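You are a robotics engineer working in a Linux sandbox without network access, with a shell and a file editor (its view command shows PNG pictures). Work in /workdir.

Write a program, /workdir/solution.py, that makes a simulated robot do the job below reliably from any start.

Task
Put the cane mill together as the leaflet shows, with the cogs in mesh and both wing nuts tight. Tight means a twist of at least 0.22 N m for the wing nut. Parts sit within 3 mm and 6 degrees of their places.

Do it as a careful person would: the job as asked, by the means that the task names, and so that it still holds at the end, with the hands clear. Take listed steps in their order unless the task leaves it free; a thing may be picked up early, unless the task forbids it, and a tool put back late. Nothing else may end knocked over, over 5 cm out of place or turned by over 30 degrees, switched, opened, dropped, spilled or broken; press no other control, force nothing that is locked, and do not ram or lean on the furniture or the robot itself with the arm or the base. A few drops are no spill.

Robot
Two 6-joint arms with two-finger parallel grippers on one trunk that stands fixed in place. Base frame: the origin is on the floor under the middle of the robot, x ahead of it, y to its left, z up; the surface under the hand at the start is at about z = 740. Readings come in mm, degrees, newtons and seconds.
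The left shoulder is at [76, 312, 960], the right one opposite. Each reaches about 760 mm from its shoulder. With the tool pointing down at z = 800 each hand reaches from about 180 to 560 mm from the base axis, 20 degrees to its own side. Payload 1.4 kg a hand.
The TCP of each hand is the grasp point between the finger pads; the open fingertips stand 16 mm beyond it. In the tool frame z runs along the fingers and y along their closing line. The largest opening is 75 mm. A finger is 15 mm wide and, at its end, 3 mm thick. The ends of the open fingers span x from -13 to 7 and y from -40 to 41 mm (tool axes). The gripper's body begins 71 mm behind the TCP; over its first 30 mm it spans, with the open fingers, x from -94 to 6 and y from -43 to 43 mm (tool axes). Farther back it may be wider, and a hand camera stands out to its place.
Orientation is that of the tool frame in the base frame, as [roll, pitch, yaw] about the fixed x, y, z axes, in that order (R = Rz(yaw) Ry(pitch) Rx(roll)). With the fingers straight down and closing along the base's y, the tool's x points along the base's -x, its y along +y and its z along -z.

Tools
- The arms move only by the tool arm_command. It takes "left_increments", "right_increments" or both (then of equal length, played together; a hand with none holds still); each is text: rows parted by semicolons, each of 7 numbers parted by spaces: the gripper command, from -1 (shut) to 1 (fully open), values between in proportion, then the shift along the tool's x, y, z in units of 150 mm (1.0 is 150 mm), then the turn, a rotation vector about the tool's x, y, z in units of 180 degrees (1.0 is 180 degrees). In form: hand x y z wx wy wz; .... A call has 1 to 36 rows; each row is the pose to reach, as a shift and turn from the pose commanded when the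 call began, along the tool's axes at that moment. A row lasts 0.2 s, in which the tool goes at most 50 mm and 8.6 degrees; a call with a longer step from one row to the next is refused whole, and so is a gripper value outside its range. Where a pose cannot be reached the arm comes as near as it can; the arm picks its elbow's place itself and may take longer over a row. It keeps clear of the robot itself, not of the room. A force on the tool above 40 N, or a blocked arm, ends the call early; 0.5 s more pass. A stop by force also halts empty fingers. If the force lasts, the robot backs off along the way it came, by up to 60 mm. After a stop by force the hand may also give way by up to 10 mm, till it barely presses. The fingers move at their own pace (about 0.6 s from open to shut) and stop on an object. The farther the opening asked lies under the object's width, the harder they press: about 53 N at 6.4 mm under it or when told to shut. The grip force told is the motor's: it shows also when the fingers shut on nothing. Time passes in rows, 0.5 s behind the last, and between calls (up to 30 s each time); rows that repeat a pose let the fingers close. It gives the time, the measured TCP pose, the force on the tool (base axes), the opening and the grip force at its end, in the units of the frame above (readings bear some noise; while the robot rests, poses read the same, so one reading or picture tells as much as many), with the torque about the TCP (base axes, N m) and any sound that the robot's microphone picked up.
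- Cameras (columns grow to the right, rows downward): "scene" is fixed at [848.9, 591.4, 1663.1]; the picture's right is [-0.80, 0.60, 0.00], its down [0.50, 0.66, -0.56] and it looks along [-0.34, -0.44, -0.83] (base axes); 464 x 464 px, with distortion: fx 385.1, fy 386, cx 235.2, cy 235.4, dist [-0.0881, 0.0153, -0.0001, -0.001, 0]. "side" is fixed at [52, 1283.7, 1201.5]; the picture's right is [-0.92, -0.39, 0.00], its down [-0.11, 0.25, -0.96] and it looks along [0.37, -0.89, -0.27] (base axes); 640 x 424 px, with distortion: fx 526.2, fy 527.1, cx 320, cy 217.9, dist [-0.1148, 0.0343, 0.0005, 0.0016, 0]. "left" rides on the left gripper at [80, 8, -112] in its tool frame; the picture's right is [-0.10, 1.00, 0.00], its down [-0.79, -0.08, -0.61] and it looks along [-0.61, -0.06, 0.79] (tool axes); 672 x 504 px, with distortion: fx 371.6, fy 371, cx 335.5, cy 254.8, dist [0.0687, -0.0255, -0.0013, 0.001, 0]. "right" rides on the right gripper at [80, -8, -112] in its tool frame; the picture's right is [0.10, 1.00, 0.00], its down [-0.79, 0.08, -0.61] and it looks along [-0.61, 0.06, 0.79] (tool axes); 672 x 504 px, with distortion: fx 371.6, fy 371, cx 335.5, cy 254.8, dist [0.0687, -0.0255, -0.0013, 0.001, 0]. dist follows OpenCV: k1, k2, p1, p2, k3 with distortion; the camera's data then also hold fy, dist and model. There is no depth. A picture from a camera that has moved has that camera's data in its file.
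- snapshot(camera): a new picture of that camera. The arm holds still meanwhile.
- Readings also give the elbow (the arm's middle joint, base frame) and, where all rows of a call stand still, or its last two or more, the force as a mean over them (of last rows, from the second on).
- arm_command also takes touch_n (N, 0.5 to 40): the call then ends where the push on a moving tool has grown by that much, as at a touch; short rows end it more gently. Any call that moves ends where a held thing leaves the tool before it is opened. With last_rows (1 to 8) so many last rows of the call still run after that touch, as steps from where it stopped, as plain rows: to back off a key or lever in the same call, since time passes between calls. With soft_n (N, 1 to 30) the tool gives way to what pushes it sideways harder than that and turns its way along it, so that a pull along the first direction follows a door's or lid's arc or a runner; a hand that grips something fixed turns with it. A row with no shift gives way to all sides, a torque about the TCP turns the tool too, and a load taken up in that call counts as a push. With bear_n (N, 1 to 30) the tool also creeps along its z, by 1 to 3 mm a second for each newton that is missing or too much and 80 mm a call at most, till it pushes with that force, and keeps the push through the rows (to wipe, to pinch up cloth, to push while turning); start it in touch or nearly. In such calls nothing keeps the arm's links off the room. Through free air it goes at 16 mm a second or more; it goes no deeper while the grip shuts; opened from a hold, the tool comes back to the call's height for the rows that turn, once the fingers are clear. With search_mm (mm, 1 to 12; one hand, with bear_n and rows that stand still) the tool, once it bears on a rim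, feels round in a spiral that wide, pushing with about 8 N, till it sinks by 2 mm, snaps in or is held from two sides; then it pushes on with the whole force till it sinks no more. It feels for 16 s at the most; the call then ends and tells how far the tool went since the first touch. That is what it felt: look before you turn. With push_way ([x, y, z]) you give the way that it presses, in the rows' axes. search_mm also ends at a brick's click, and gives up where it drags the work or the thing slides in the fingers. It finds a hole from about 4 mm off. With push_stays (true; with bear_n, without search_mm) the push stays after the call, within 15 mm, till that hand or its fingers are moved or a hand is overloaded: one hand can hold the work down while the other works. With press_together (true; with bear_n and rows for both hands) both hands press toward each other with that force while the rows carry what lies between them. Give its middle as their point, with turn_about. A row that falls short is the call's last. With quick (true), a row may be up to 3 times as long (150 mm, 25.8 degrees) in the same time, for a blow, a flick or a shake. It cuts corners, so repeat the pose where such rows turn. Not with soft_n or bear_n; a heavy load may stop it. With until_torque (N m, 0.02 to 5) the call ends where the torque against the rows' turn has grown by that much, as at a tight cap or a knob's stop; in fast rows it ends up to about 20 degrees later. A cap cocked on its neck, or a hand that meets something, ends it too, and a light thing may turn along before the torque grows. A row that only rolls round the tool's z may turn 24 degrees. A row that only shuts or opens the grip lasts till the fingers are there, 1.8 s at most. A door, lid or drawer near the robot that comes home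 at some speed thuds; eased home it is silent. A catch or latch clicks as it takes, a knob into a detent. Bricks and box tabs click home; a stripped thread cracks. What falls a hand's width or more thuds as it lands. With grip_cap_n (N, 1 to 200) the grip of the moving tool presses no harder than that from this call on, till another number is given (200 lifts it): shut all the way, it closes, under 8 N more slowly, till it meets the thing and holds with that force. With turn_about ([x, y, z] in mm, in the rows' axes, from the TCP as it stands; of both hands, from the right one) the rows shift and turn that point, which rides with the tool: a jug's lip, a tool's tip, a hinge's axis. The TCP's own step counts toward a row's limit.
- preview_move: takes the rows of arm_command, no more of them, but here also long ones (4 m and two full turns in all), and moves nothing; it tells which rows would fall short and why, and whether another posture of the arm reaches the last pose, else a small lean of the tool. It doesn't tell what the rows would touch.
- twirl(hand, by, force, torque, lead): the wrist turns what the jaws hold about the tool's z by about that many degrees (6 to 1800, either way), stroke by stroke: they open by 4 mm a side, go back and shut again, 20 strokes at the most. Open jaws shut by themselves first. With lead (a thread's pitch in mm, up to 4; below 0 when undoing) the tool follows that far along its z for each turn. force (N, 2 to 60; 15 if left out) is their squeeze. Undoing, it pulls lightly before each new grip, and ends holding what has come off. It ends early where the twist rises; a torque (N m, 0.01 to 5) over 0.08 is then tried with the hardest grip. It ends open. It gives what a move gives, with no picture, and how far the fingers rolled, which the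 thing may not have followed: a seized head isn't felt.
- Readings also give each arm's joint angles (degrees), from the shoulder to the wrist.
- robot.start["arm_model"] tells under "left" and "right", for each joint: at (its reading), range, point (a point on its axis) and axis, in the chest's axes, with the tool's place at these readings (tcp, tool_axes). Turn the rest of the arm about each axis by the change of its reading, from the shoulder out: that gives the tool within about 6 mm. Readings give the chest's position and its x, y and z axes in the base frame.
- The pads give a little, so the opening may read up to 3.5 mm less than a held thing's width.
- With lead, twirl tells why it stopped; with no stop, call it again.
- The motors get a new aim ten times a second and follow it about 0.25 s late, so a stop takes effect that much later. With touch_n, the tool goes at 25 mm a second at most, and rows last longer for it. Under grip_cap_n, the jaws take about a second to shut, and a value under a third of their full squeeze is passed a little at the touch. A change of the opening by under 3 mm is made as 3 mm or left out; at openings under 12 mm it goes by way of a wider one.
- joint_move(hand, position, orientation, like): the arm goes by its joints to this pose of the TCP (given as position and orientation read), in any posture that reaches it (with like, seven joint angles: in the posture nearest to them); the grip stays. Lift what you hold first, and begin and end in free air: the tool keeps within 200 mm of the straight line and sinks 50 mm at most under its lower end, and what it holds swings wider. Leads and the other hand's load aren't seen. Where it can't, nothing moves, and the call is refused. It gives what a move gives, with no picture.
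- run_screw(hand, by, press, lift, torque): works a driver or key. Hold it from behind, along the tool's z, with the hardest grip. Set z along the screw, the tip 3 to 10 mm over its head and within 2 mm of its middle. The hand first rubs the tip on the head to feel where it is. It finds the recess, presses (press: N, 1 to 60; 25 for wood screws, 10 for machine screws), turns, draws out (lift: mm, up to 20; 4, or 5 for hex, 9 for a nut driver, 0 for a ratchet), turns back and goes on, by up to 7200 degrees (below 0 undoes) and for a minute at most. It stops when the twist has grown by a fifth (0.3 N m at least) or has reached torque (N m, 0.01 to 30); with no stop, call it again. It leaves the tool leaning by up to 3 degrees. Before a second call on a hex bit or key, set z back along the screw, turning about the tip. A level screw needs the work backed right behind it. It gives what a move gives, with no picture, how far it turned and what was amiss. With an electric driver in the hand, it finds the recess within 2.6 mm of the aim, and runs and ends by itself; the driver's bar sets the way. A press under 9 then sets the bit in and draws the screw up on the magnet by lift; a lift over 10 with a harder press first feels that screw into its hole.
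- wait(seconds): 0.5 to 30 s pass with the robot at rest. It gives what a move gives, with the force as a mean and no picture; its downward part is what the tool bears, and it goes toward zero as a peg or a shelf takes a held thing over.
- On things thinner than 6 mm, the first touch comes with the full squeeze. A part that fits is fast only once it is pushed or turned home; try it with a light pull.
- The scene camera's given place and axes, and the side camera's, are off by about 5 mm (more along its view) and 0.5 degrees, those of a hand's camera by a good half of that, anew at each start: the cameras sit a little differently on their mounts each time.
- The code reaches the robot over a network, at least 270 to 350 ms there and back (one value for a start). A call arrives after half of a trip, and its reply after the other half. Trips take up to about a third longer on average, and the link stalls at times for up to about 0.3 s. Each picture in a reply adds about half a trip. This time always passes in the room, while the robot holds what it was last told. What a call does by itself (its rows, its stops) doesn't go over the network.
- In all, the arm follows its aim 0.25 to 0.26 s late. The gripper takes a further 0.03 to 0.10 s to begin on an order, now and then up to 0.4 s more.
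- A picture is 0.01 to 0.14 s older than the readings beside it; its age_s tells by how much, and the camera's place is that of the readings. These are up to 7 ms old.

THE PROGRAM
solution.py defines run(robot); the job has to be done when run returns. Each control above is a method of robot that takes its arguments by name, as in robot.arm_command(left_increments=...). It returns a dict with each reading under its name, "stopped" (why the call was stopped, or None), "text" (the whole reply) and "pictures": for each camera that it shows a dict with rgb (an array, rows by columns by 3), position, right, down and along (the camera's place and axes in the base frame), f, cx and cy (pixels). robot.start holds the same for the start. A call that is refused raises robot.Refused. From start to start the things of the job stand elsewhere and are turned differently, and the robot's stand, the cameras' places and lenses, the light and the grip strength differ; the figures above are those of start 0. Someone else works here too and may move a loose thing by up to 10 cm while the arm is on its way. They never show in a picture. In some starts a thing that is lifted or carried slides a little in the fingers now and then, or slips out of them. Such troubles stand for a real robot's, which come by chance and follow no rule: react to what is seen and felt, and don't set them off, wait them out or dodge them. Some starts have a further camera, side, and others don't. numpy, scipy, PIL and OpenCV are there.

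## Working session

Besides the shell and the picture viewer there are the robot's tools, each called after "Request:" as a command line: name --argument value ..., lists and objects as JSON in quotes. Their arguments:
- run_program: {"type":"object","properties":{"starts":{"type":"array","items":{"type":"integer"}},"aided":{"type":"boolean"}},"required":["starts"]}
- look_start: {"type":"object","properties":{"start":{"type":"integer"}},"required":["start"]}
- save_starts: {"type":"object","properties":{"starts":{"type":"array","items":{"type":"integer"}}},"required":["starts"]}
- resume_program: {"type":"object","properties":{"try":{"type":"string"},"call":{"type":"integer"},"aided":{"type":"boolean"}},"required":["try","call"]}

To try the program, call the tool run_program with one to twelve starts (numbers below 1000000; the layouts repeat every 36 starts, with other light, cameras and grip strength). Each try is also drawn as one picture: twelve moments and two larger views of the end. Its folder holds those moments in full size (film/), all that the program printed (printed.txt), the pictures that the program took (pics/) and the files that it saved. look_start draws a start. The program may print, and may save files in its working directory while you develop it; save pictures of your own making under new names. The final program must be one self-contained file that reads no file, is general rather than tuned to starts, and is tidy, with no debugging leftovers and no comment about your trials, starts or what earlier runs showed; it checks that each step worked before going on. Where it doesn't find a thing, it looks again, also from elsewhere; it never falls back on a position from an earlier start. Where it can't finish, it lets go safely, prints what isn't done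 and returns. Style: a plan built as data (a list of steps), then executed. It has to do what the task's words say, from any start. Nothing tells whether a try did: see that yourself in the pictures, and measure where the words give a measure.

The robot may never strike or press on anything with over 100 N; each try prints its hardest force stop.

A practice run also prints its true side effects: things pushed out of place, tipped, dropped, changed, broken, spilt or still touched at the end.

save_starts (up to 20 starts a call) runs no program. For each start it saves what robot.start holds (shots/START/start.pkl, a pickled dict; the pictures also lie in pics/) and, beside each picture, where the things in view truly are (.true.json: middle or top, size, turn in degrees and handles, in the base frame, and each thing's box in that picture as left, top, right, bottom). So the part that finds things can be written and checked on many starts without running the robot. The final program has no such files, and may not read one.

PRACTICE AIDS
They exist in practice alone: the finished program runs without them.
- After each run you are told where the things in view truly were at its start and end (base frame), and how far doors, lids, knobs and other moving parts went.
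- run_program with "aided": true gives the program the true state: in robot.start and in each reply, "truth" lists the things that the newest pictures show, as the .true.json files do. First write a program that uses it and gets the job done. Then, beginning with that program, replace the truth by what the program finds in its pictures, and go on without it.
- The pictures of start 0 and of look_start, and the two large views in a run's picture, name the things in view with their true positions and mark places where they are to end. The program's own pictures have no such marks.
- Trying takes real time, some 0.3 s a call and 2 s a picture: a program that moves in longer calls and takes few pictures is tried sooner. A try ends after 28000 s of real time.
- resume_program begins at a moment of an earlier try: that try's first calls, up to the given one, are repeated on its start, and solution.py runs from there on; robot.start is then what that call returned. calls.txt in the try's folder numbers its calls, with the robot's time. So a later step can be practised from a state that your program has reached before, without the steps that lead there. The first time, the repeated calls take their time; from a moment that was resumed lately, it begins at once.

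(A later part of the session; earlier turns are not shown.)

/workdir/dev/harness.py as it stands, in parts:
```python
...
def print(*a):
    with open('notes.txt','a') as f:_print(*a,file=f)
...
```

```bash
cd /workdir/src; cat g_find.py l_relay.py m_nut.py
```

```text
# ------------------------------------------------------------------------ finding the things

LONG = 55.0                     # a body of a greater radius shows its direction by its colour alone
GROUNDS = ("bed", "rack", "beam")
DEPTHS = (0, -5, 5, -11, 11)    # how much farther from a hand's camera a thing may be than it is thought


def ground(scene, points):
    """The height of what a thing would rest on at each of these places."""
    heights = np.full(len(points), TABLE)
    for thing in scene:
        if thing.kind in GROUNDS:
            top = thing.pose(thing.model.body.corners)[:, 2].max()
            over = thing.model.body.gaps(thing.pose.inv()(points * (1, 1, 0) + (top - 5) * UP)) < 0
            heights[over] = np.maximum(heights[over], top)
    return heights


def colour_peaks(views, kind, stance, scene):
    """Poses in this stance, likeliest first, at which the views show the kind's colour and outline."""
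    body = MODELS[kind].body
    middle = stance(body.middle)
    level, spacing = middle[2], 3.0
    grid = np.stack(np.meshgrid(np.arange(240, 860, spacing), np.arange(-660, 660, spacing),
                                [level], indexing="ij"), -1)
    grid[..., 2] += ground(scene, grid.reshape(-1, 3)).reshape(grid.shape[:3])
    votes, counts = np.zeros((2, grid.size // 3), np.float32)
    for view in views:
        seen = view.shows(grid.reshape(-1, 3), scene)
        votes[seen] += sample(view.likeness(kind), view.project(grid.reshape(-1, 3)[seen])[0]) - 0.3
        counts += seen
    votes = (votes / (counts + 0.3)).reshape(grid.shape[:2])
    steps = np.arange(-int(body.radius / spacing) - 7, int(body.radius / spacing) + 8) * spacing
    patch = np.stack(np.meshgrid(steps + middle[0], steps + middle[1], [level], indexing="ij"), -1).reshape(-1, 3)
    yaws = np.arange(0, 180, 8 if body.radius > LONG else 180)
    turned, matches = [stance.turned_about(middle, rot_z(yaw)) for yaw in yaws], []
    for pose in turned:
        gaps = body.gaps(pose.inv()(patch)).reshape(len(steps), -1)
        inside, round_about = gaps < 1, (gaps > 7) & (gaps < 20)
        stencil = inside / inside.sum() - 0.4 * round_about / round_about.sum()
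        matches.append(cv2.filter2D(votes, -1, stencil, borderType=cv2.BORDER_CONSTANT))
    best, which = np.max(matches, 0), np.argmax(matches, 0)
    peaks = np.argwhere((best > 0.08) & (best == cv2.dilate(best, np.ones((7, 7), np.uint8))))
    return [turned[which[i, j]].shifted(grid[i, j, 0] - (*middle[:2], level))
            for i, j in sorted(peaks, key=lambda peak: -best[tuple(peak)])]


def confirmation(view, thing, scene):
    """How well the view confirms the thing by its edges, less what it lacks of its colour."""
    support, count = edge_support([view], thing, scene)
    points = thing.pose(visible_faces(view, thing, scene))
    colour = sample(view.likeness(thing.kind), view.project(points)[0]).sum() if len(points) else 0.0
    return support * min(1.0, count / 25) + 0.4 * min(0.0, colour / (len(points) + 1) - 0.6)


def overlap(view, thing, scene):
    """From 0 to 1, how exactly the thing's outline holds a patch of its colour that no other thing explains."""
    eye, steps = view.pose.p, np.linspace(-1.3, 1.3, 40) * thing.model.radius
    rays = thing.pose(thing.model.middle) - eye + np.array([(x, y, 0) for x in steps for y in steps]) @ view.pose.R.T
    back, beyond = thing.pose.inv(), eye + 1.6 * rays
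    inside = thing.model.hides(back(eye), back(beyond), 0)
    rivals = [other for other in scene if other.kind not in GROUNDS or COLOURS[other.kind] == COLOURS[thing.kind]]
    counts = view.shows(eye + 0.92 * rays, scene) & view.frames(beyond)
    for rival in rivals:
        counts &= ~rival.model.hides(rival.pose.inv()(eye), rival.pose.inv()(beyond), 1.0)
    colour = sample(view.likeness(thing.kind), view.project(beyond)[0])
    return colour[inside & counts].sum() / max(np.maximum(colour, inside)[counts].sum(), 0.3 * inside.sum(), 1)


def wrong_cog(view, thing):
    """From 0 to 1, how much the view shows a roller's red where its steel teeth should be."""
    points = thing.pose([rot_z(30 * k) @ (24, 0, 76.5) for k in range(12)])
    points = points[view.shows(points, [Thing(thing.kind, thing.pose, thing.model.body)])]
    if not thing.kind.endswith("roller") or not len(points):
        return 0.0
    return sample(view.likeness(thing.kind), view.project(points)[0]).mean()


def clash(thing, scene):
    """The share of the thing's body that lies within other things."""
    points = thing.pose(thing.model.paint)
    return np.any([other.model.gaps(other.pose.inv()(points)) < -1 for other in scene], 0).mean()


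def pin_down(view, thing, scene, shift, swing, depths=(0,)):
    """Fits a resting thing that is within so many mm and degrees; returns how well the view confirms it.

    It may also be farther from the camera, by about one of the depths.
    """
    pixels = shift * view.focal[0] / norm(thing.pose(thing.model.middle) - view.pose.p)
    blurs = [blur for blur in (10, 6, 4, 2) if blur < max(0.4 * pixels, 5)]
    start, middle, count, tries = thing.pose, thing.pose(thing.model.body.middle), int(swing / 16) + 1, []
    sight = (middle - view.pose.p) / norm(middle - view.pose.p)
    plane = null_space([sight if any(depths) else UP])
    for spin in swing * (2 * spread(count) - 1):
        thing.pose = start.turned_about(middle, rot_z(spin))
        scope = np.c_[np.r_[shift * plane, 0 * plane], loose(0, 0, 0, 0, 0, swing / count)]
        tries.append((search([view], thing, scene, scope, blurs), thing.pose))
    best, tries = best_of(tries)[1], []
    for farther in depths:
        thing.pose = best.shifted(farther * sight)
        fit([view], [thing], scene, {thing: loose(4, 4, 1.5 + 0.2 * max(depths), 0.3, 0.3, 0.3 * swing / count)},
            (6,) * any(depths) + (4, 3, 2, 2, 1.5, 1, 1))
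        tries.append((confirmation(view, thing, scene) - 0.002 * abs(farther), thing.pose))
    support, thing.pose = best_of(tries)
    return support


def detect(views, kind, stance, scene, count, peaks, least):
    """Up to count things of this kind that rest in this stance and are not in the scene yet.

    So many colour peaks are tried, and a thing needs the least support.
    """
    found, body = [], MODELS[kind].body
    period = PERIODS.get(kind, 0) if abs(stance.R[2, 2]) > 0.99 else 360
    spins = (0, 180) if body.radius > LONG and period == 360 else (0,)
    for pose in colour_peaks(views, kind, stance, scene)[:peaks]:
        others, middle = scene + found, pose(body.middle)
        if any(other.model.gaps(other.pose.inv()([middle]))[0] < 5 for other in others):
            continue
        ranked = sorted(views, key=lambda view: -visibility(view, Thing(kind, pose), others))[:1 + len(spins)]
        tries = [[Thing(kind, pose.turned_about(middle, rot_z(spin))) for _ in ranked] for spin in spins]
        for things in tries:
            for view, thing in zip(ranked, things):
                thing.support = pin_down(view, thing, others, min(4 + body.radius / 3, 20),
                                         12 if body.radius > LONG else period / 2)
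        things = max(tries, key=lambda things: sum(thing.support for thing in things))
        best = max(things, key=lambda thing: thing.support - 0.12 * things.index(thing))
        best.support -= clash(best, others)
        if best.support > least:
            found.append(best)
        if sum(thing.support > 0.55 for thing in found) == count:
            break
    return sorted(found, key=lambda thing: -thing.support)[:count]


def visibility(view, thing, scene):
    """How well the view shows the thing: all of it matters more than nearness."""
    share = len(visible_faces(view, thing, scene)) / len(thing.model.paint)
    return share ** 3 * view.frames(thing.pose(thing.model.corners)).mean() ** 2 / norm(thing.pose.p - view.pose.p) ** 2


# ------------------------------------------------------------- setting a part down on the way

def set_down(cell, arm, goal):
    """Carries the held thing to the goal on the table and lets go of it there."""
    thing = arm.held
    goal = goal.shifted(UP * (TABLE - goal(thing.model.corners)[:, 2].min()))
    tool = goal @ arm.grasp.inv()
    cell.make_way(arm, [tool])
    cell.go(arm, cell.way_out(arm, tool.shifted(UP * 40)))
    arm.slide(tool.shifted(UP * 14), 50, learn=False)
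    arm.slide(tool.shifted(UP * -2), 15, push=Push(-1.5 * UP), learn=False)
    note("down", goal)
    let_go(cell, arm, goal)
    if goal.tilt > 3:
        rests = examine(cell, thing)
    else:
        rests = pin_down(cell.picture(arm), thing, cell.besides(thing), 8, 8, DEPTHS) > 0.3
    note("rests", rests, thing.pose.minus(goal))
    if not rests:
        raise Lost(thing, "has not stayed where it was set down")


def set_aside(cell, arm):
    """Frees the hand by setting what it holds on the table, if need be with the fingers touching it first."""
    thing = arm.held
    spins = range(0, 360, PERIODS.get(thing.kind, 30))
    for rise, stance in itertools.product((0, 12), STANCES[thing.kind][thing.kind.endswith("roller"):]):
        for place, spin in itertools.product(resting_places(cell, thing, stance, 360), spins):
            pose = place @ upright(0, 0, 0, spin)
            tool = pose.shifted(UP * rise) @ arm.grasp.inv()
            if (arm.room(tool) > 3 and abs(tool.R[2, 1]) < 0.3
                    and cell.clearances(arm, [arm.posture_for(tool)], cell.besides(thing), 75)[0] > 0):
                return set_down(cell, arm, pose)
    raise Trouble(f"there is no place to set the {thing.kind} down")


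def plan_shoves(cell, arm, thing):
    """Poses of the shut hand, each with the shift by which it would push the thing to more room, best first."""
    others, skin, ways = cell.besides(thing), thing.pose(thing.model.skin(4)), []
    middle, low, high = skin.mean(0), skin[:, 2].min(), skin[:, 2].max()
    outward = np.degrees(np.arctan2(*(middle - arm.shoulder)[1::-1]))
    for way, length in itertools.product(range(0, 360, 20), (25, 60)):
        shift = rot_z(way)[:, 0] * length
        gaps = [least_gap(skin + share * shift, others) for share in np.linspace(0, 1, 5)]
        if min(gaps) > min(gaps[0], 4) - 2 and (skin + shift)[:, 0].min() > NEAR_EDGE + 25:
            too_far = max(norm((middle + shift - arm.shoulder)[:2]) - 440, abs((middle + shift)[1]) - 420, 0)
            ways.append((min(gaps[-1], 40) - 0.4 * too_far + cell.dice.uniform(0, 6), way, length))
    for _, way, length in sorted(ways, reverse=True):
        along, across, _ = ((skin - middle) @ rot_z(way)).T
        for aside, level, back in itertools.product((0, 0.6, -0.6), (8, 0.8 * (high - low)), (12, 30)):
            behind = along[np.abs(across - aside * across.max()) < 7].min(initial=0) - back
            tip = middle * (1, 1, 0) + rot_z(way) @ (behind, aside * across.max(), low + level)
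            shift = rot_z(way)[:, 0] * (length + back - 5)
            for swing, pitch in itertools.product((0, 40, -40, 80, -80), (0, 15, 30, 45)):
                R = aimed(outward + swing, pitch)
                yield Pose(tip - R @ END, R), shift


def shove(cell, thing):
    """Pushes a thing that no hand can take toward free table nearer by, and looks how it lies then."""
    arm, others = cell.nearest(thing.pose.p), cell.besides(thing)
    for pose, shift in plan_shoves(cell, arm, thing):
        ends = [pose.shifted(move) for move in (0 * UP, 20 * UP, 45 * UP, shift / 2, shift, shift + 45 * UP)]
        if all(arm.room(end) > 1 and cell.clearances(arm, [arm.posture_for(end)], things, 0)[0] > 2.5
               for end, things in zip(ends, [cell.things] * 3 + [others] * 3)):
            break
    else:
        raise Lost(thing, "lies so that no hand gets at it")
    note("shove", thing.pose.p, pose.p, shift)
    cell.go(arm, cell.way_out(arm, ends[2]), opening=0)
    for end in (ends[1], ends[0], ends[4], ends[4].shifted(-8 * shift / norm(shift)), ends[5]):
        arm.slide(end, 25, learn=False)
    thing.pose = thing.pose.shifted(shift * (1 - 10 / norm(shift)))
    if not examine(cell, thing):
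        raise Lost(thing, "has not gone where it was pushed")


def fit_part(cell, step):
    """Builds in a part of the step's kind. One that has been dropped is taken first."""
    for _ in range(10):
        things = sorted(cell.loose(step.kind), key=lambda thing: thing.pose.p[0])
        for thing in things:
            if in_place(cell, step, thing):
                seat, period = cell.bed.pose @ step.place, PERIODS.get(thing.kind, 1)
                thing.seat = seat @ upright(0, 0, 0, period * round((thing.pose.yaw - seat.yaw) / period))
                if thing.kind in LANDMARKS:
                    thing.pose = upright(*(thing.pose.p + seat.p)[:2] / 2, seat.p[2], thing.pose.yaw)
                return thing
        strays = [thing for thing in things if thing.pose.tilt > 10 or thing.pose.p[2] > TABLE + 12]
        hold = plan_carry(cell, step, strays or things[:3]) or plan_clearing(cell, step, (strays or things)[0])
        if not hold:
            shove(cell, (strays or things)[0])
            continue
        note("plan", hold.final, hold.arm.name, hold.cost, (hold.goal @ hold.tool).R[:, 2] * 10, hold.grip.point)
        seize(cell, hold)
        lift(cell, hold.arm)
        note("took", hold.arm.width, np.array(hold.arm.reply[hold.arm.name + "_wrist_force"]), hold.arm.grasp.inv().p - hold.tool.p)
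        checkpoint(step.name + "_held", goal=hold.goal)
        if hold.final:
            put(cell, hold.arm, step, hold.goal)
        else:
            set_down(cell, hold.arm, hold.goal)
    raise Trouble(f"the {step.kind} cannot be brought to its place")


def fit_crank(cell, step):
    """Builds in the crank, turned as the square end of the drive roller stands."""
    roller = cell.built[step.onto[0]]
    find_square(cell, roller)
    spin = upright(0, 0, 0, wrap(roller.pose.yaw - cell.bed.pose.yaw, 90))
    roller.seat = Pose(roller.seat.p, rot_z(roller.pose.yaw))
    crank = fit_part(cell, step._replace(place=step.place @ spin))
    crank.seat = cell.bed.pose @ step.place
    return crank


# ------------------------------------------------------------------- turning a part in its place

def find_turn(views, thing, scene, spins):
    """Fits a thing that may have turned about its axis by one of these angles; returns how well it shows."""
    start, found = thing.pose, []
    for spin in spins:
        thing.pose = start @ upright(0, 0, 0, spin)
        fit(views, [thing], scene, {thing: loose(0.6, 0.6, 1, 0, 0, 8)}, (6, 4, 3, 2, 1.5, 1))
        found.append((edge_support(views, thing, scene)[0] - 0.0005 * abs(spin), thing.pose))
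        if found[-1][0] > 0.6:
            break
    support, thing.pose = best_of(found)
    return support


def square_up(cell, step):
    """Looks how a part that is built in is turned, and turns it till it stands as the leaflet shows."""
    thing, riders = cell.built[step.onto[0]], [cell.built[name] for name in step.onto[1:]]
    seat, period = cell.bed.pose @ step.place, PERIODS[step.kind]
    spins = sorted(range(-min(period // 2, 60), min(period // 2, 60) + 1, 3 if period > 180 else 15), key=abs)
    rocking = (-step.rock, step.rock) if step.rock else ()
    for count, swing in enumerate((0, 30, -30, 15, -15, 0)):
        before = thing.pose
        view = cell.face(cell.arms[step.hands[0]], thing.pose(thing.model.middle), 230, 20, swing)
        support = find_turn([view], thing, cell.besides(*riders), spins)
        angle = wrap(seat.yaw - thing.pose.yaw, period)
        note("square", support, angle)
        if support < 0.3:
            thing.pose = before
            continue
        for rider in riders:
            rider.pose = thing.pose @ before.inv() @ rider.pose
        if not rocking and abs(angle) < (3 if step.kind == "post" else 1.4 + 0.6 * count):
            return thing
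        hold = cheapest(Planner(cell, thing, step).hold(arm, thing.pose, thing.pose) for arm in cell.arms.values())
        if not hold:
            break
        arm = hold.arm
        seize(cell, hold)
        for beyond in (*rocking, 0):
            angle = wrap(seat.yaw + beyond - (arm.tool @ arm.grasp).yaw, period)
            arm.follow(arm.arc(arm.tool, thing.pose.p, angle, 15), learn=False)
            note("rocked", beyond, wrap((arm.tool @ arm.grasp).yaw - seat.yaw, period))
        rocking = ()
        let_go(cell, arm, Pose(thing.pose.p, rot_z((arm.tool @ arm.grasp).yaw)))
    raise Trouble(f"the {step.kind} does not stand square")


# ---------------------------------------------------------------------- tightening a wing nut
# The hand cannot stand upright over a rod. It leans and goes round the rod, stroke by stroke.

SWEEP, THREAD = 130.0, 1.25             # degrees of the longest stroke; mm per turn
NUT_GAPE, NUT_SQUEEZE = 58.0, 16.0      # the light grip gives way if the nut seats in a quick stroke
WING_PLAY = 23.0                        # degrees that the wings can turn between fingers that hold the hub
SEATED, TIGHT = 0.3, 0.5                # N m as read, with friction: the twist that ends a stroke, and the last one


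def stroke_length(wings, near_seat):
    """How far before its end a stroke begins, given how far before that end the wings point.

    Where the fingers cannot lie along the wings, they shut so that they drive the nut on, or,
    near its seat, on the ends of the wings.
    """
    wings = (wings - 30) % 180 + 30
    return wings if wings < SWEEP else wings - 84 if near_seat else SWEEP


def tighten(cell, step):
    """Runs a wing nut down its rod, and twists it until it is tight."""
    arm, nut, axis = cell.arms[step.hands[0]], cell.built[step.onto[0]], cell.bed.pose(step.place.p)
    middle = np.degrees(np.arctan2(*(axis - arm.shoulder)[1::-1]))
    last, near_seat = middle - SWEEP / 2, False

    def height():
        return nut.pose.p[2] - axis[2]

    def hand(heading, rise=0.0):
        return upright(*axis, heading) @ Grip((0, 0, max(height() + 8.5, 10) + rise), 0, TIP).tool(0, pitch)

    def heading():
        return wrap(arm.tool.yaw + 180)

    def first():
        return last + stroke_length(nut.pose.yaw - last, near_seat)

    def twist():
        return arm.reply[arm.name + "_moment"][2]

    def go_round(goal, pace, **options):
        return arm.follow(arm.arc(hand(heading()), axis, goal - heading(), pace), learn=False, **options)

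    def look():
        nut.pose = upright(*axis[:2], nut.pose.p[2], nut.pose.yaw)
        support = find_turn(cell.look(arm), nut, cell.things, (0, 15, 30, -15, 50, 70, 90, -40, -65))
        note("nut", support, nut.pose.p - axis, nut.pose.yaw, heading(), arm.tool(TIP) - axis)
        if support < 0.15:
            arm.slide(hand(middle, 30), 50, learn=False)
            raise Lost(nut, "is not to be seen on its rod")

    def stroke():
        """Turns the gripped nut to the end of the sweep; tells whether it has come to resist."""
        start, ahead = heading(), wrap(nut.pose.yaw - heading(), 180)
        ahead = ahead if arm.width > 39 else np.clip(ahead, -WING_PLAY, WING_PLAY)
        stopped = go_round(last, 14 if near_seat else 55, until_torque=SEATED, quick=not near_seat)
        nut.pose = upright(*nut.pose.p + UP * (heading() - start) * THREAD / 360, heading() + ahead)
        note("stroke", start, ahead, heading(), arm.width, twist() * 100, stopped and stopped[20:70])
        return "torque" in (stopped or "") or twist() > TIGHT

    def holds_twist():
        arm.slacken()
        arm.grip(0, grip_cap_n=200)
        start = heading()
        for asked in np.arange(0.6, 2.5, 0.25) * TIGHT:
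            arm.press(Push(twist=-asked))
            note("twist", asked * 100, heading(), arm.width, (arm.sent - arm.posture - arm.bias)[3:], np.array(arm.reply[arm.name + "_moment"]) * 100, np.array(arm.reply[arm.name + "_wrist_force"]))
            if start - heading() > 12 or arm.width < 13:
                break
            if twist() > TIGHT:
                print(f"{step.name}: it holds a twist that reads {twist():.2f} N m")
                return True
        return False

    for pitch in range(15, 37, 2):
        if min(arm.room(hand(last + turned, 5)) for turned in (0, SWEEP)) > 6:
            break
    note("pitch", pitch, last)
    arm.mate.watching = False
    cell.make_way(arm, [hand(last + turned) for turned in (0, SWEEP / 2, SWEEP)])
    cell.go(arm, hand(middle, 35), opening=NUT_GAPE, rest=2)
    look()
    arm.slide(hand(middle), 30, learn=False)
    for _ in range(36):
        go_round(first(), 70, quick=True, rest=2)
        look()
        near_seat = near_seat or height() < 1.5
        if abs(first() - heading()) > 5:
            go_round(first(), 60)
        if abs(hand(0)(TIP)[2] - arm.tool(TIP)[2]) > 3:
            arm.sink(TIP, hand(0)(TIP)[2], 25)
        arm.grip(0, grip_cap_n=NUT_SQUEEZE)
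        note("gripped", arm.width)
        askew = 19 < arm.width < 39
        resists = askew or stroke()
        near_seat, tight = near_seat or resists, resists and not askew and height() < 4 and holds_twist()
        arm.slacken(NUT_GAPE)
        if tight:
            break
    go_round(middle, 70)
    arm.slide(hand(middle, 35), 50, learn=False)
    if not tight:
        raise Trouble("the wing nut does not get tight")
    return nut
```

```bash
cd /workdir/runs/033_start240; ls pics | grep png | tr '\n' ' ' | fold -w 200 | head -40; cat pics/000_left.json | head -50; python3 - <<'E'
import cv2,numpy as np
a=cv2.imread('pics/000_scene.png');b=cv2.imread('film/06_1204s.png');c=cv2.imread('film/11_3716s.png')
print(a.shape,b.shape)
ims=[cv2.resize(x,(928,928),interpolation=cv2.INTER_CUBIC)[200:760,100:700] for x in (a,b)]
cv2.imwrite('/workdir/dev/m0.png',np.hstack(ims))
E
```

```text
000_left.png 000_right.png 000_scene.png 000_side.png 003_left.png 005_left.png 008_left.png 011_left.png 013_left.png 016_left.png 018_left.png 021_left.png 025_right.png 027_right.png 030_right.png 
033_right.png 035_right.png 038_right.png 040_right.png 043_right.png 047_left.png 049_left.png 052_right.png 054_right.png 066_right.png 067_left.png 070_right.png 071_left.png 078_right.png 079_left
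.png 082_left.png 084_left.png 098_left.png 099_right.png 1000_left.png 1002_left.png 1004_left.png 1006_right.png 1008_right.png 1010_right.png 1012_right.png 1015_left.png 1017_left.png 1020_left.pn
g 1022_left.png 1024_left.png 1027_right.png 102_left.png 1030_left.png 1032_left.png 1036_right.png 1038_right.png 103_right.png 1041_left.png 1044_right.png 1047_left.png 1049_right.png 1051_right.p
ng 1054_left.png 1056_right.png 1058_right.png 1060_right.png 1062_right.png 110_left.png 111_right.png 116_left.png 119_left.png 129_left.png 130_right.png 132_left.png 133_right.png 140_left.png 141
_right.png 145_left.png 147_left.png 160_left.png 161_right.png 163_left.png 164_right.png 172_left.png 173_right.png 177_left.png 180_left.png 191_left.png 192_right.png 194_left.png 195_right.png 20
2_left.png 203_right.png 206_left.png 208_left.png 218_left.png 219_right.png 221_left.png 222_right.png 231_left.png 232_right.png 235_left.png 238_left.png 249_left.png 250_right.png 252_left.png 25
3_right.png 262_left.png 263_right.png 267_left.png 269_left.png 278_left.png 279_right.png 283_left.png 284_right.png 290_left.png 291_right.png 295_left.png 297_left.png 307_left.png 308_right.png 3
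11_left.png 312_right.png 321_left.png 322_right.png 326_left.png 330_right.png 332_right.png 334_right.png 344_right.png 346_right.png 348_right.png 358_right.png 359_left.png 362_right.png 363_left.
png 372_right.png 373_left.png 382_right.png 383_left.png 387_right.png 389_right.png 401_right.png 403_right.png 405_right.png 408_right.png 410_right.png 419_right.png 420_left.png 423_right.png 424
_left.png 432_right.png 433_left.png 438_right.png 439_left.png 441_right.png 444_right.png 446_right.png 449_right.png 451_right.png 464_right.png 467_left.png 470_left.png 472_left.png 474_left.png 
476_left.png 480_right.png 483_left.png 485_left.png 487_left.png 490_right.png 492_right.png 495_right.png 497_right.png 500_left.png 502_left.png 504_left.png 507_right.png 510_right.png 512_right.p
ng 514_right.png 516_right.png 518_right.png 521_left.png 524_left.png 526_left.png 529_right.png 531_right.png 533_left.png 535_left.png 538_left.png 540_left.png 543_right.png 546_left.png 548_left.
png 550_left.png 554_right.png 556_right.png 558_right.png 560_right.png 562_right.png 564_right.png 566_right.png 569_right.png 571_right.png 573_left.png 575_left.png 577_left.png 579_left.png 581_r
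ight.png 583_left.png 585_left.png 589_right.png 591_left.png 594_right.png 596_right.png 598_right.png 600_right.png 603_left.png 605_left.png 609_right.png 612_left.png 614_left.png 616_left.png 619
_right.png 621_right.png 623_right.png 626_left.png 629_left.png 631_left.png 633_left.png 635_left.png 637_left.png 639_left.png 641_left.png 643_left.png 645_left.png 649_right.png 651_left.png 653_
left.png 655_right.png 657_left.png 659_left.png 661_left.png 663_left.png 665_left.png 668_right.png 671_right.png 674_left.png 676_left.png 678_left.png 681_right.png 683_right.png 685_left.png 688_
right.png 690_right.png 694_right.png 697_left.png 700_right.png 703_left.png 705_left.png 707_left.png 709_left.png 711_left.png 713_left.png 715_left.png 718_left.png 720_left.png 722_left.png 724_r
ight.png 726_right.png 728_left.png 730_left.png 732_left.png 735_right.png 737_right.png 739_right.png 741_right.png 743_right.png 746_left.png 748_left.png 750_right.png 752_right.png 754_left.png 7
57_right.png 759_right.png 761_right.png 764_left.png 766_left.png 768_left.png 770_left.png 773_right.png 775_right.png 777_right.png 779_right.png 781_right.png 783_right.png 785_right.png 787_right
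.png 790_left.png 792_left.png 794_left.png 797_right.png 799_right.png 802_right.png 804_right.png 806_left.png 808_left.png 810_left.png 812_left.png 814_left.png 816_left.png 818_left.png 820_left.
png 822_left.png 824_left.png 827_right.png 829_right.png 832_right.png 834_right.png 836_right.png 838_right.png 840_right.png 843_left.png 845_left.png 847_left.png 850_right.png 852_right.png 854_r
ight.png 856_right.png 858_right.png 860_right.png 862_right.png 866_left.png 868_left.png 870_left.png 872_left.png 874_left.png 876_left.png 878_left.png 880_left.png 882_right.png 884_right.png 886
_left.png 888_left.png 890_left.png 892_left.png 894_left.png 897_right.png 901_left.png 903_left.png 905_left.png 908_right.png 910_right.png 912_right.png 914_right.png 916_right.png 919_left.png 92
1_left.png 923_right.png 925_right.png 927_right.png 929_right.png 932_left.png 934_left.png 936_left.png 939_right.png 942_right.png 944_right.png 946_right.png 949_left.png 951_left.png 953_left.png
 955_left.png 957_left.png 959_left.png 962_right.png 964_right.png 967_left.png 969_left.png 972_right.png 974_right.png 976_right.png 980_left.png 982_left.png 984_left.png 986_left.png 988_left.png
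 990_left.png 992_left.png 995_right.png 998_left.png {"position": [152.5, 500.8, 1130.6], "right": [0.0876, 0.9961, 0.0087], "down": [0.7901, -0.0747, 0.6084], "along": [0.6067, -0.0464, -0.7936], "f": 371.6, "cx": 335.5, "cy": 254.8, "fy": 371.0, "dist": [0.0687, -0.0255, -0.0013, 0.001, 0], "model": "radial", "age_s": 0.05}(464, 464, 3) (400, 640, 3)
```

```bash
cd /workdir/dev; cat > mp.py <<'E'
import sys,cv2,numpy as np,glob
run=sys.argv[1];a,b=int(sys.argv[2]),int(sys.argv[3]);size=int(sys.argv[4]) if len(sys.argv)>4 else 336
fs=sorted(glob.glob(f'/workdir/runs/{run}/pics/*.png'),key=lambda f:int(f.split('/')[-1].split('_')[0]))
fs=[f for f in fs if a<=int(f.split('/')[-1].split('_')[0])<=b]
ims=[]
for f in fs:
    im=cv2.resize(cv2.imread(f),(size,size*3//4),interpolation=cv2.INTER_AREA);cv2.putText(im,f.split('/')[-1][:-4],(4,16),0,.5,(0,255,255),1);ims.append(im)
n=max(1,1400//size);ims+=[0*ims[0]]*(-len(ims)%n if len(ims)>n else 0)
cv2.imwrite('m0.png',np.vstack([np.hstack(ims[i:i+n]) for i in range(0,len(ims),n)]))
E
python3 mp.py 033_start240 438 490 336; sed -n '395,432p' ../runs/033_start240/calls.txt | awk '{printf "%s:%s:%s ", $1,$2,substr($4,1,4)}'
```

```text
395:934.7:arm_ 396:939.0:arm_ 397:939.3:snap 398:943.8:arm_ 399:944.2:snap 400:965.1:arm_ 401:965.4:snap 402:968.0:arm_ 403:968.3:snap 404:970.5:arm_ 405:973.1:arm_ 406:974.8:arm_ 407:976.3:arm_ 408:977.9:arm_ 409:980.4:arm_ 410:989.0:arm_ 411:990.7:arm_ 412:992.5:arm_ 413:994.8:arm_ 414:996.2:arm_ 415:998.2:arm_ 416:998.5:snap 417:1007.0:arm_ 418:1012.9:arm_ 419:1013.2:snap 420:1018.9:arm_ 421:1019.2:snap 422:1033.1:arm_ 423:1033.4:snap 424:1038.9:arm_ 425:1039.3:snap 426:1043.8:arm_ 427:1044.1:snap 428:1077.4:arm_ 429:1083.4:arm_ 430:1083.8:snap 431:1089.8:arm_ 432:1094.8:arm_ 
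```

View /workdir/dev/m0.png

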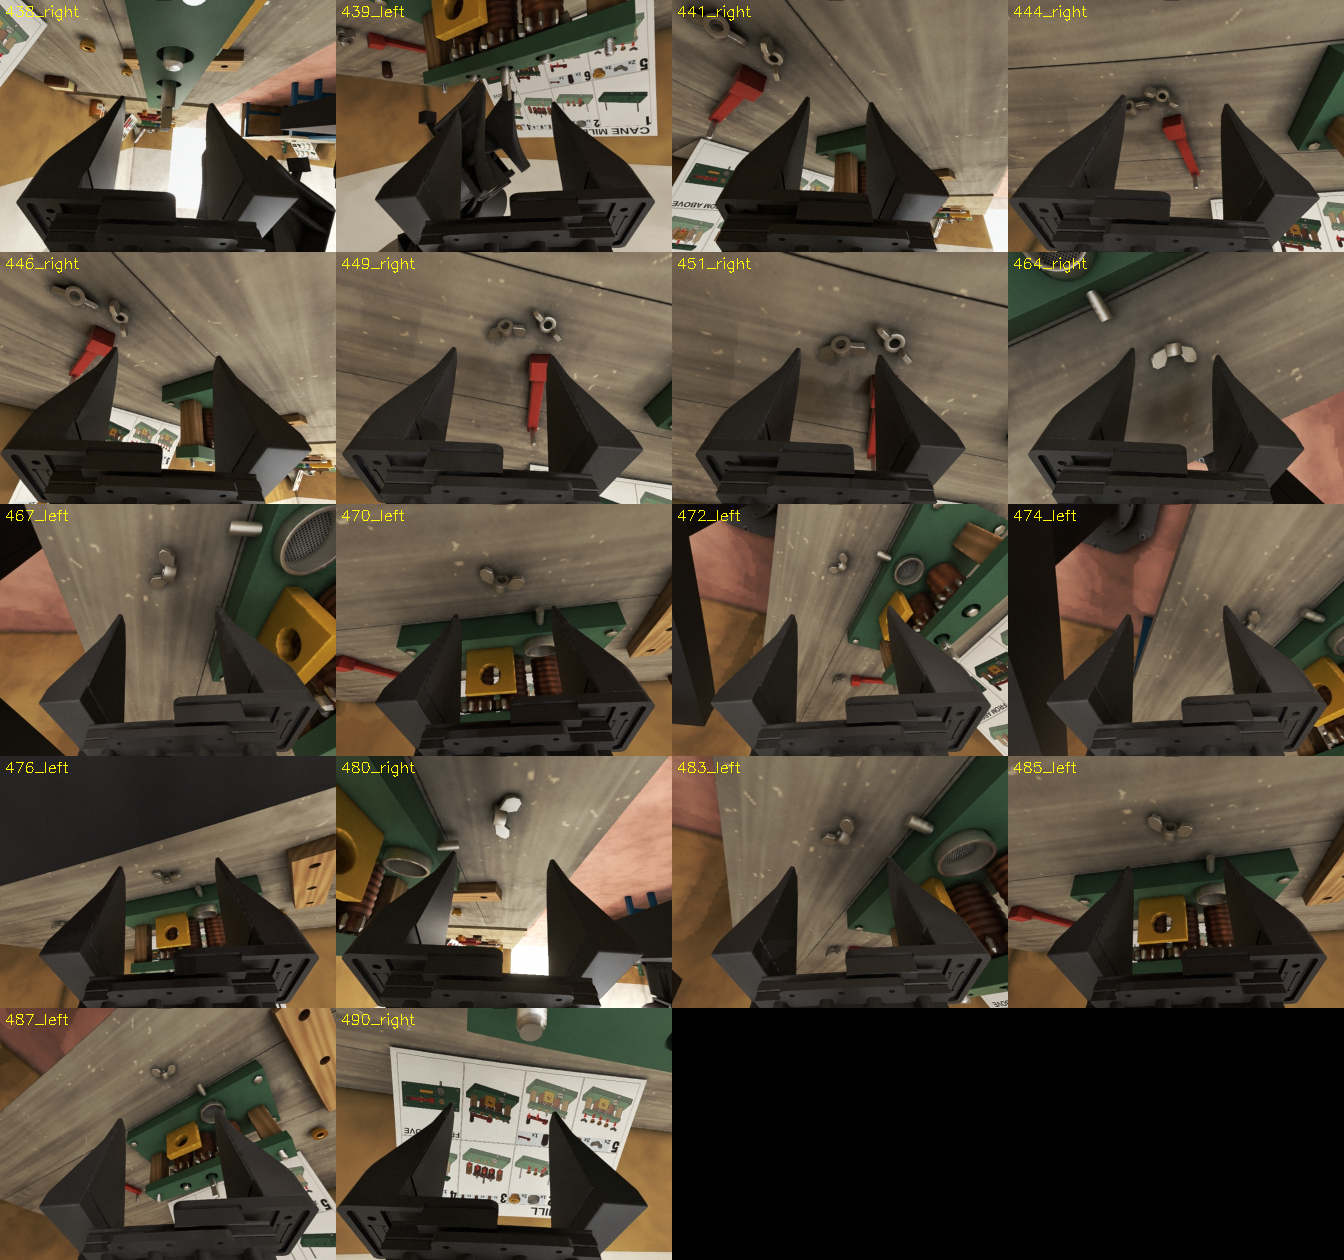

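```bash
cd /workdir/src; cat d_vision.py e_fit.py; grep -n -i "wing\|nut" c_models.py
```

```text
# ---------------------------------------------------------------------------------- pictures

def sample(image, uv):
    """The image's values at the places uv (any shape that ends in 2)."""
    flat = np.asarray(uv, np.float32).reshape(-1, 2)
    width = 1024
    grid = np.resize(flat, (len(flat) // width + 1, width, 2))
    values = cv2.remap(image, grid, None, cv2.INTER_LINEAR, borderMode=cv2.BORDER_REPLICATE)
    return values.reshape(-1, *image.shape[2:])[:len(flat)].reshape(uv.shape[:-1] + image.shape[2:])


class View:
    """A picture, its lens and the pose of its camera (x right, y down, z along)."""

    def __init__(self, picture):
        self.rgb = np.asarray(picture["rgb"])
        self.focal = vec(picture["f"], picture.get("fy", picture["f"]))
        self.centre = vec(picture["cx"], picture["cy"])
        self.dist = np.array(picture.get("dist", np.zeros(5)), float)
        u, _, v = np.linalg.svd(np.array([picture["right"], picture["down"], picture["along"]], float).T)
        self.pose = Pose(picture["position"], u @ v)
        self.size = vec(*self.rgb.shape[1::-1])
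        self.screens, self.table_tint = [], None

    @property
    @functools.lru_cache(3)
    def light(self):
        return cv2.GaussianBlur(self.rgb.astype(np.float32) ** 2 / 255, (0, 0), 0.6)

    def project(self, points):
        """Pixels and depths of points."""
        local = (points - self.pose.p) @ self.pose.R
        depth = local[..., 2]
        x, y = np.moveaxis(np.clip(local[..., :2] / np.maximum(depth, 1)[..., None], -1.3, 1.3), -1, 0)
        k1, k2, p1, p2, k3 = self.dist
        r2 = x * x + y * y
        gain = 1 + r2 * (k1 + r2 * (k2 + r2 * k3))
        uv = np.stack([x * gain + 2 * p1 * x * y + p2 * (r2 + 2 * x * x),
                       y * gain + p1 * (r2 + 2 * y * y) + 2 * p2 * x * y], -1)
        return uv * self.focal + self.centre, depth

    def frames(self, points, margin=4):
        uv, depth = self.project(points)
        return (depth > 20) & (uv > margin).all(-1) & (uv < self.size - 1 - margin).all(-1)

    def shows(self, points, things=()):
        """Which points are in the picture and hidden neither by the things nor by a hand."""
        seen = self.frames(points)
        covers = [(thing.model, thing.pose, -0.25) for thing in things]
        for model, pose, grown in covers + [(m, self.pose @ p, g) for m, p, g in self.screens]:
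            if seen.any():
                back = pose.inv()
                seen[seen] = ~model.hides(back(self.pose.p), back(points[seen]), grown)
        return seen

    def across(self, points, tangents):
        """Pixels of edge points, the edges' normals in the picture and the foreshortening."""
        uv, depth = self.project(points)
        along = self.project(points + 0.1 * tangents)[0] - uv
        length = np.maximum(np.linalg.norm(along, axis=-1, keepdims=True), 1e-9)
        return uv, along[..., ::-1] / length * (1, -1), length[..., 0] * depth * 10 / self.focal[0]

    def edge_profiles(self, uv, normals, reach):
        """The strength of an edge at each half pixel within reach of the places uv."""
        offsets = np.arange(-reach - 1, reach + 1.01, 0.5)
        sideways = normals[:, ::-1] * (1, -1)
        grid = (uv[:, None, None] + offsets[:, None, None] * normals[:, None, None]
                + vec(-2, -1, 0, 1, 2)[:, None] * sideways[:, None, None])
        lines = sample(self.light, grid).mean(2)
        slope = (lines[:, 4:] - lines[:, :-4]) * 0.25 + (lines[:, 3:-1] - lines[:, 1:-3]) * 0.5
        colour = slope - slope.mean(2, keepdims=True)
        tone = np.sqrt(255 * lines.mean((1, 2)) + 64)[:, None]
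        gain = 765 / (tone * np.sqrt(tone + 6))
        return offsets[2:-2], gain * np.sqrt((slope ** 2).mean(2) + 4 * (colour ** 2).mean(2))

    @functools.lru_cache(6)
    def edge_layers(self):
        """For six directions of the normal, how surely (up to 255) each pixel lies on an edge."""
        tone = np.sqrt(255 * cv2.blur(self.light.mean(2), (5, 5)) + 64)
        slopes = np.array([cv2.Sobel(self.light, -1, *order, ksize=3, scale=1 / 8) for order in ((1, 0), (0, 1))])
        slopes = 2 * slopes - slopes.mean(3, keepdims=True)
        slopes *= (765 / (tone * np.sqrt(tone + 6)))[..., None]
        xx, xy, yy = ((slopes[i] * slopes[j]).mean(2) for i, j in ((0, 0), (0, 1), (1, 1)))
        layers = []
        for c, s in [rot_z(30 * k)[:2, 0].tolist() for k in range(6)]:
            across = c * c * xx + 2 * c * s * xy + s * s * yy
            layers.append(np.uint8(255 * (across / (xx + yy + 1e-3)) ** 2 * saturate(np.sqrt(np.abs(across)))))
        return layers

    @functools.lru_cache(8)
    def edge_maps(self, blur):
        """The same for an edge within blur pixels."""
        square = np.ones((2 * (blur // 2) + 1,) * 2, np.uint8)
        return np.array([cv2.GaussianBlur(cv2.dilate(layer, square), (0, 0), 0.5 * blur)
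                         for layer in self.edge_layers()])

    @functools.lru_cache(3)
    def tints(self):
        """Each pixel's redness, blueness and brightness, as logarithms against the bare table."""
        red, green, blue = cv2.split(0.5 * cv2.log(self.light + 0.25))
        tints = np.dstack([red - green, blue - green, green])
        if self.table_tint is None:
            spots = np.array(list(itertools.product(range(280, 840, 12), range(-560, 560, 12), [TABLE])), float)
            table = sample(tints, self.project(spots[self.shows(spots)])[0])
            table = table[(np.abs(table[:, :2] - (0.08, -0.12)) < (0.16, 0.25)).all(1)]
            self.table_tint = np.median(table, axis=0) if len(table) > 20 else np.float32([0.08, -0.12, 2])
        return tints - self.table_tint

    @functools.lru_cache(6)
    def likeness(self, kind):
        """From 0 to 1, how much each pixel has the colour of this kind of thing."""
        inside = [np.minimum(tint - low, high - tint) / soft
                  for tint, (low, high), soft in zip(cv2.split(self.tints()), COLOURS[kind], (0.08, 0.08, 0.25))]
        return np.clip(0.5 + np.min(inside, 0), 0, 1) * (self.bores() if kind == "wing nut" else 1)

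    def bores(self):
        """From 0 to 1, how surely each pixel is near a dark spot with bright pixels all round it."""
        tone, line = self.tints()[..., 2], np.ones((1, 23), np.uint8)
        slant = np.eye(17, dtype=np.uint8)
        closed = [cv2.morphologyEx(tone, cv2.MORPH_CLOSE, np.ascontiguousarray(element))
                  for element in (line, line.T, slant, slant[::-1])]
        depth = cv2.GaussianBlur(np.min(closed, 0) - tone, (0, 0), 1.0)
        return cv2.dilate(np.clip((depth - 0.35) / 0.4, 0, 1), cv2.getStructuringElement(cv2.MORPH_ELLIPSE, (15, 15)))


class Thing:
    """A part or fixture: its kind, its model and where it is believed to be."""

    def __init__(self, kind, pose, model=None):
        self.kind, self.pose, self.model = kind, pose, model or MODELS[kind]
        self.seat = None        # once it is built in, the pose that it should have
        self.support = 0.0      # how well the pictures showed it when it was found
        self.haunts = []        # while it is carried, the poses that it comes from and goes to


def visible_edges(view, thing, scene):
    """The thing's edge points that the view shows, with tangents and weights, in its own frame."""
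    points, tangents, weights = thing.model.edges(thing.pose.inv()(view.pose.p))
    keep = weights > 0
    others = [other for other in scene if other is not thing]
    keep[keep] = view.shows(thing.pose(points[keep]), [thing] + others)
    return points[keep], tangents[keep], weights[keep]


def visible_faces(view, thing, scene):
    """Points of the thing's body that the view shows, in its own frame."""
    points = thing.model.paint
    return points[view.shows(thing.pose(points), [other for other in scene if other is not thing])]


def saturate(strength):
    return strength ** 2 / (strength ** 2 + 4.0 ** 2)


def match_edges(view, points, tangents, reach):
    """For model edge points, the likeliest picture edge: normals, offsets and confidences."""
    uv, normals, length = view.across(points, tangents)
    offsets, strength = view.edge_profiles(uv, normals, np.ceil(reach * 2 + 1))
    before, here, after = strength[:, :-2], strength[:, 1:-1], strength[:, 2:]
    peak = (here >= before) & (here > after)
    places = offsets[1:-1] + 0.25 * np.clip((before - after) / np.minimum(before - 2 * here + after, -1e-6), -1, 1)
    merit = peak * saturate(here) * here ** 0.25 * np.exp(-0.5 * (places / reach) ** 2)
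    best = np.arange(len(uv)), merit.argmax(1)
    return uv, normals, places[best], peak[best] * saturate(here[best]) * np.minimum(1, 1.5 * length)


def edge_slopes(view, points, normals):
    """How many pixels each edge point moves across its edge per mm along the base's axes."""
    uv = view.project(points)[0]
    return np.stack([np.einsum("ij,ij->i", view.project(points + 0.05 * axis)[0] - uv, normals)
                     for axis in np.eye(3)], 1) / 0.05


def step_slopes(slopes, points, pivot):
    """The same for a step (shift, turn) of a pose at the pivot."""
    return np.c_[slopes, np.cross(points - pivot, slopes) * np.pi / 180]


# ----------------------------------------------------------------------------------- fitting

def loose(*sigmas, axes=np.eye(3)):
    """The spread of a pose: how far it may shift along, and turn about, each of the axes."""
    return (np.kron(np.eye(2), axes) * sigmas)[:, np.flatnonzero(sigmas)]


def hinged(scope, lever):
    """The same spread, where its turns go about a point from which the lever leads to the pose."""
    shifts, turns = np.split(scope, 2)
    return np.vstack([shifts + np.cross(np.radians(turns), lever, axis=0), turns])


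def set_poses(poses):
    for owner, pose in poses.items():
        owner.pose = pose


def best_of(results):
    """Of results that begin with their merit, the best one."""
    return max(results, key=lambda result: result[0])


def fit(views, things, scene, spreads, reaches, rider=None):
    """Moves the views and things that have a spread until the things' edges meet the pictures'.

    The rider is a thing in the hand of the first view: it moves along with that.
    Returns how much the pictures told about each of them, as an information matrix of its step.
    """
    starts = {owner: owner.pose for owner in spreads}
    columns = {owner: slice(6 * k, 6 * k + 6) for k, owner in enumerate(spreads)}
    basis = block_diag(*spreads.values())
    if rider:
        basis[columns[rider]] += hinged(basis[columns[views[0]]], rider.pose.p - views[0].pose.p)
    amounts, edges = np.zeros(basis.shape[1]), {}
    for count, reach in enumerate(reaches):
        told, pull = np.zeros((len(basis), len(basis))), np.zeros(len(basis))
        for view, thing in itertools.product(views, things):
            if count % 3 == 0:
                edges[view, thing] = visible_edges(view, thing, scene)
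            points, tangents, weights = edges[view, thing]
            if len(points) < 4:
                continue
            points = thing.pose(points)
            _, normals, offsets, trust = match_edges(view, points, tangents @ thing.pose.R.T, reach)
            slopes, rates = edge_slopes(view, points, normals), np.zeros((len(points), len(basis)))
            for owner, sense in ((thing, 1), (view, -1)):
                if owner in spreads:
                    rates[:, columns[owner]] = sense * step_slopes(slopes, points, owner.pose.p)
            weights = weights * trust / (1 + (offsets / (0.6 * reach)) ** 2) ** 2 / 0.8 ** 2
            told += rates.T @ (rates * weights[:, None])
            pull += rates.T @ (weights * offsets)
        amounts += np.linalg.solve(basis.T @ told @ basis + np.eye(len(amounts)), basis.T @ pull - amounts)
        set_poses({owner: starts[owner].nudged((basis @ amounts)[columns[owner]]) for owner in spreads})
    return {owner: told[part, part] for owner, part in columns.items()}


def edge_support(views, thing, scene):
    """The share of the thing's visible edges that the pictures confirm, and how many there are."""
    met = total = 0.0
    for view in views:
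        points, tangents, weights = visible_edges(view, thing, scene)
        if len(points):
            _, _, offsets, trust = match_edges(view, thing.pose(points), tangents @ thing.pose.R.T, 1.0)
            met += weights @ (trust * np.exp(-0.5 * (offsets / 0.8) ** 2))
            total += weights.sum()
    return met / (total + 3), total


def stepped_pixels(view, thing, points, steps):
    """Where points of the thing come to lie in the picture after each of the small steps."""
    points = thing.pose(points)
    pixels = view.project(points)[0]
    return [np.clip(pixels[:, k] + 0.5 + steps @ step_slopes(
        edge_slopes(view, points, np.eye(2)[[k] * len(points)]), points, thing.pose.p).T,
        0, view.size[k] - 1).astype(int) for k in (1, 0)]


def step_scores(views, thing, scene, steps, blur):
    """For each step of the thing, how well the pictures show its edges and its colour."""
    edges, colours, edge_count, colour_count = np.zeros(len(steps)), np.zeros(len(steps)), 3.0, 3.0
    for view in views:
        points, tangents, weights = visible_edges(view, thing, scene)
        if len(points) < 4:
            continue
        some = slice(None, None, len(points) // 120 + 1)
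        points, tangents, weights = points[some], tangents[some], weights[some] * some.step
        normals = view.across(thing.pose(points), tangents @ thing.pose.R.T)[1]
        layers = np.round(np.arctan2(normals[:, 1], normals[:, 0]) * 6 / np.pi).astype(int) % 6
        edges += view.edge_maps(blur)[(layers, *stepped_pixels(view, thing, points, steps))] @ weights
        edge_count += weights.sum()
        points = visible_faces(view, thing, scene)
        if len(points):
            colours += view.likeness(thing.kind)[tuple(stepped_pixels(view, thing, points, steps))].sum(1)
            colour_count += len(points)
    return edges / 255 / edge_count + 0.5 * colours / colour_count


def search(views, thing, scene, scope, blurs):
    """Tries many poses within the scope, more narrowly each round; returns the best score."""
    dice = np.random.default_rng(0)
    count = 60 * scope.shape[1] ** 2
    for blur in blurs:
        steps = np.vstack([np.zeros(6), dice.uniform(-1, 1, (count, scope.shape[1])) @ scope.T])
        scores = step_scores(views, thing, scene, steps * (blur / blurs[0]) ** 1.3, blur)
        thing.pose = thing.pose.nudged(steps[scores.argmax()] * (blur / blurs[0]) ** 1.3)
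    return scores.max()


17:def wing_nut():
19:    wings = [Block([(side * x, y, z) for x, z in outline for y in (-2.2, 2.2)], weight=0.6, floor=11, step=1.5)
22:                 Rim(4.45, 0, weight=2, step=1.5, faces_up=False), *wings)
55:    "wing nut": wing_nut(),
59:PERIODS = {"side roller": 30, "drive roller": 90, "post": 90, "beam": 180, "guide": 180, "crank": 360, "wing nut": 180}
75:    "wing nut": (rot_x(90), rot_x(120), rot_x(180))}.items()}
78:LEANS = {"bush": 20, "strainer": 20, "wing nut": 20, "crank": 20, "grip": 10, "post": 10, "guide": 5}
91:    "wing nut": ((-0.25, 0.12), (-0.2, 0.25), (-4, 2)),
```

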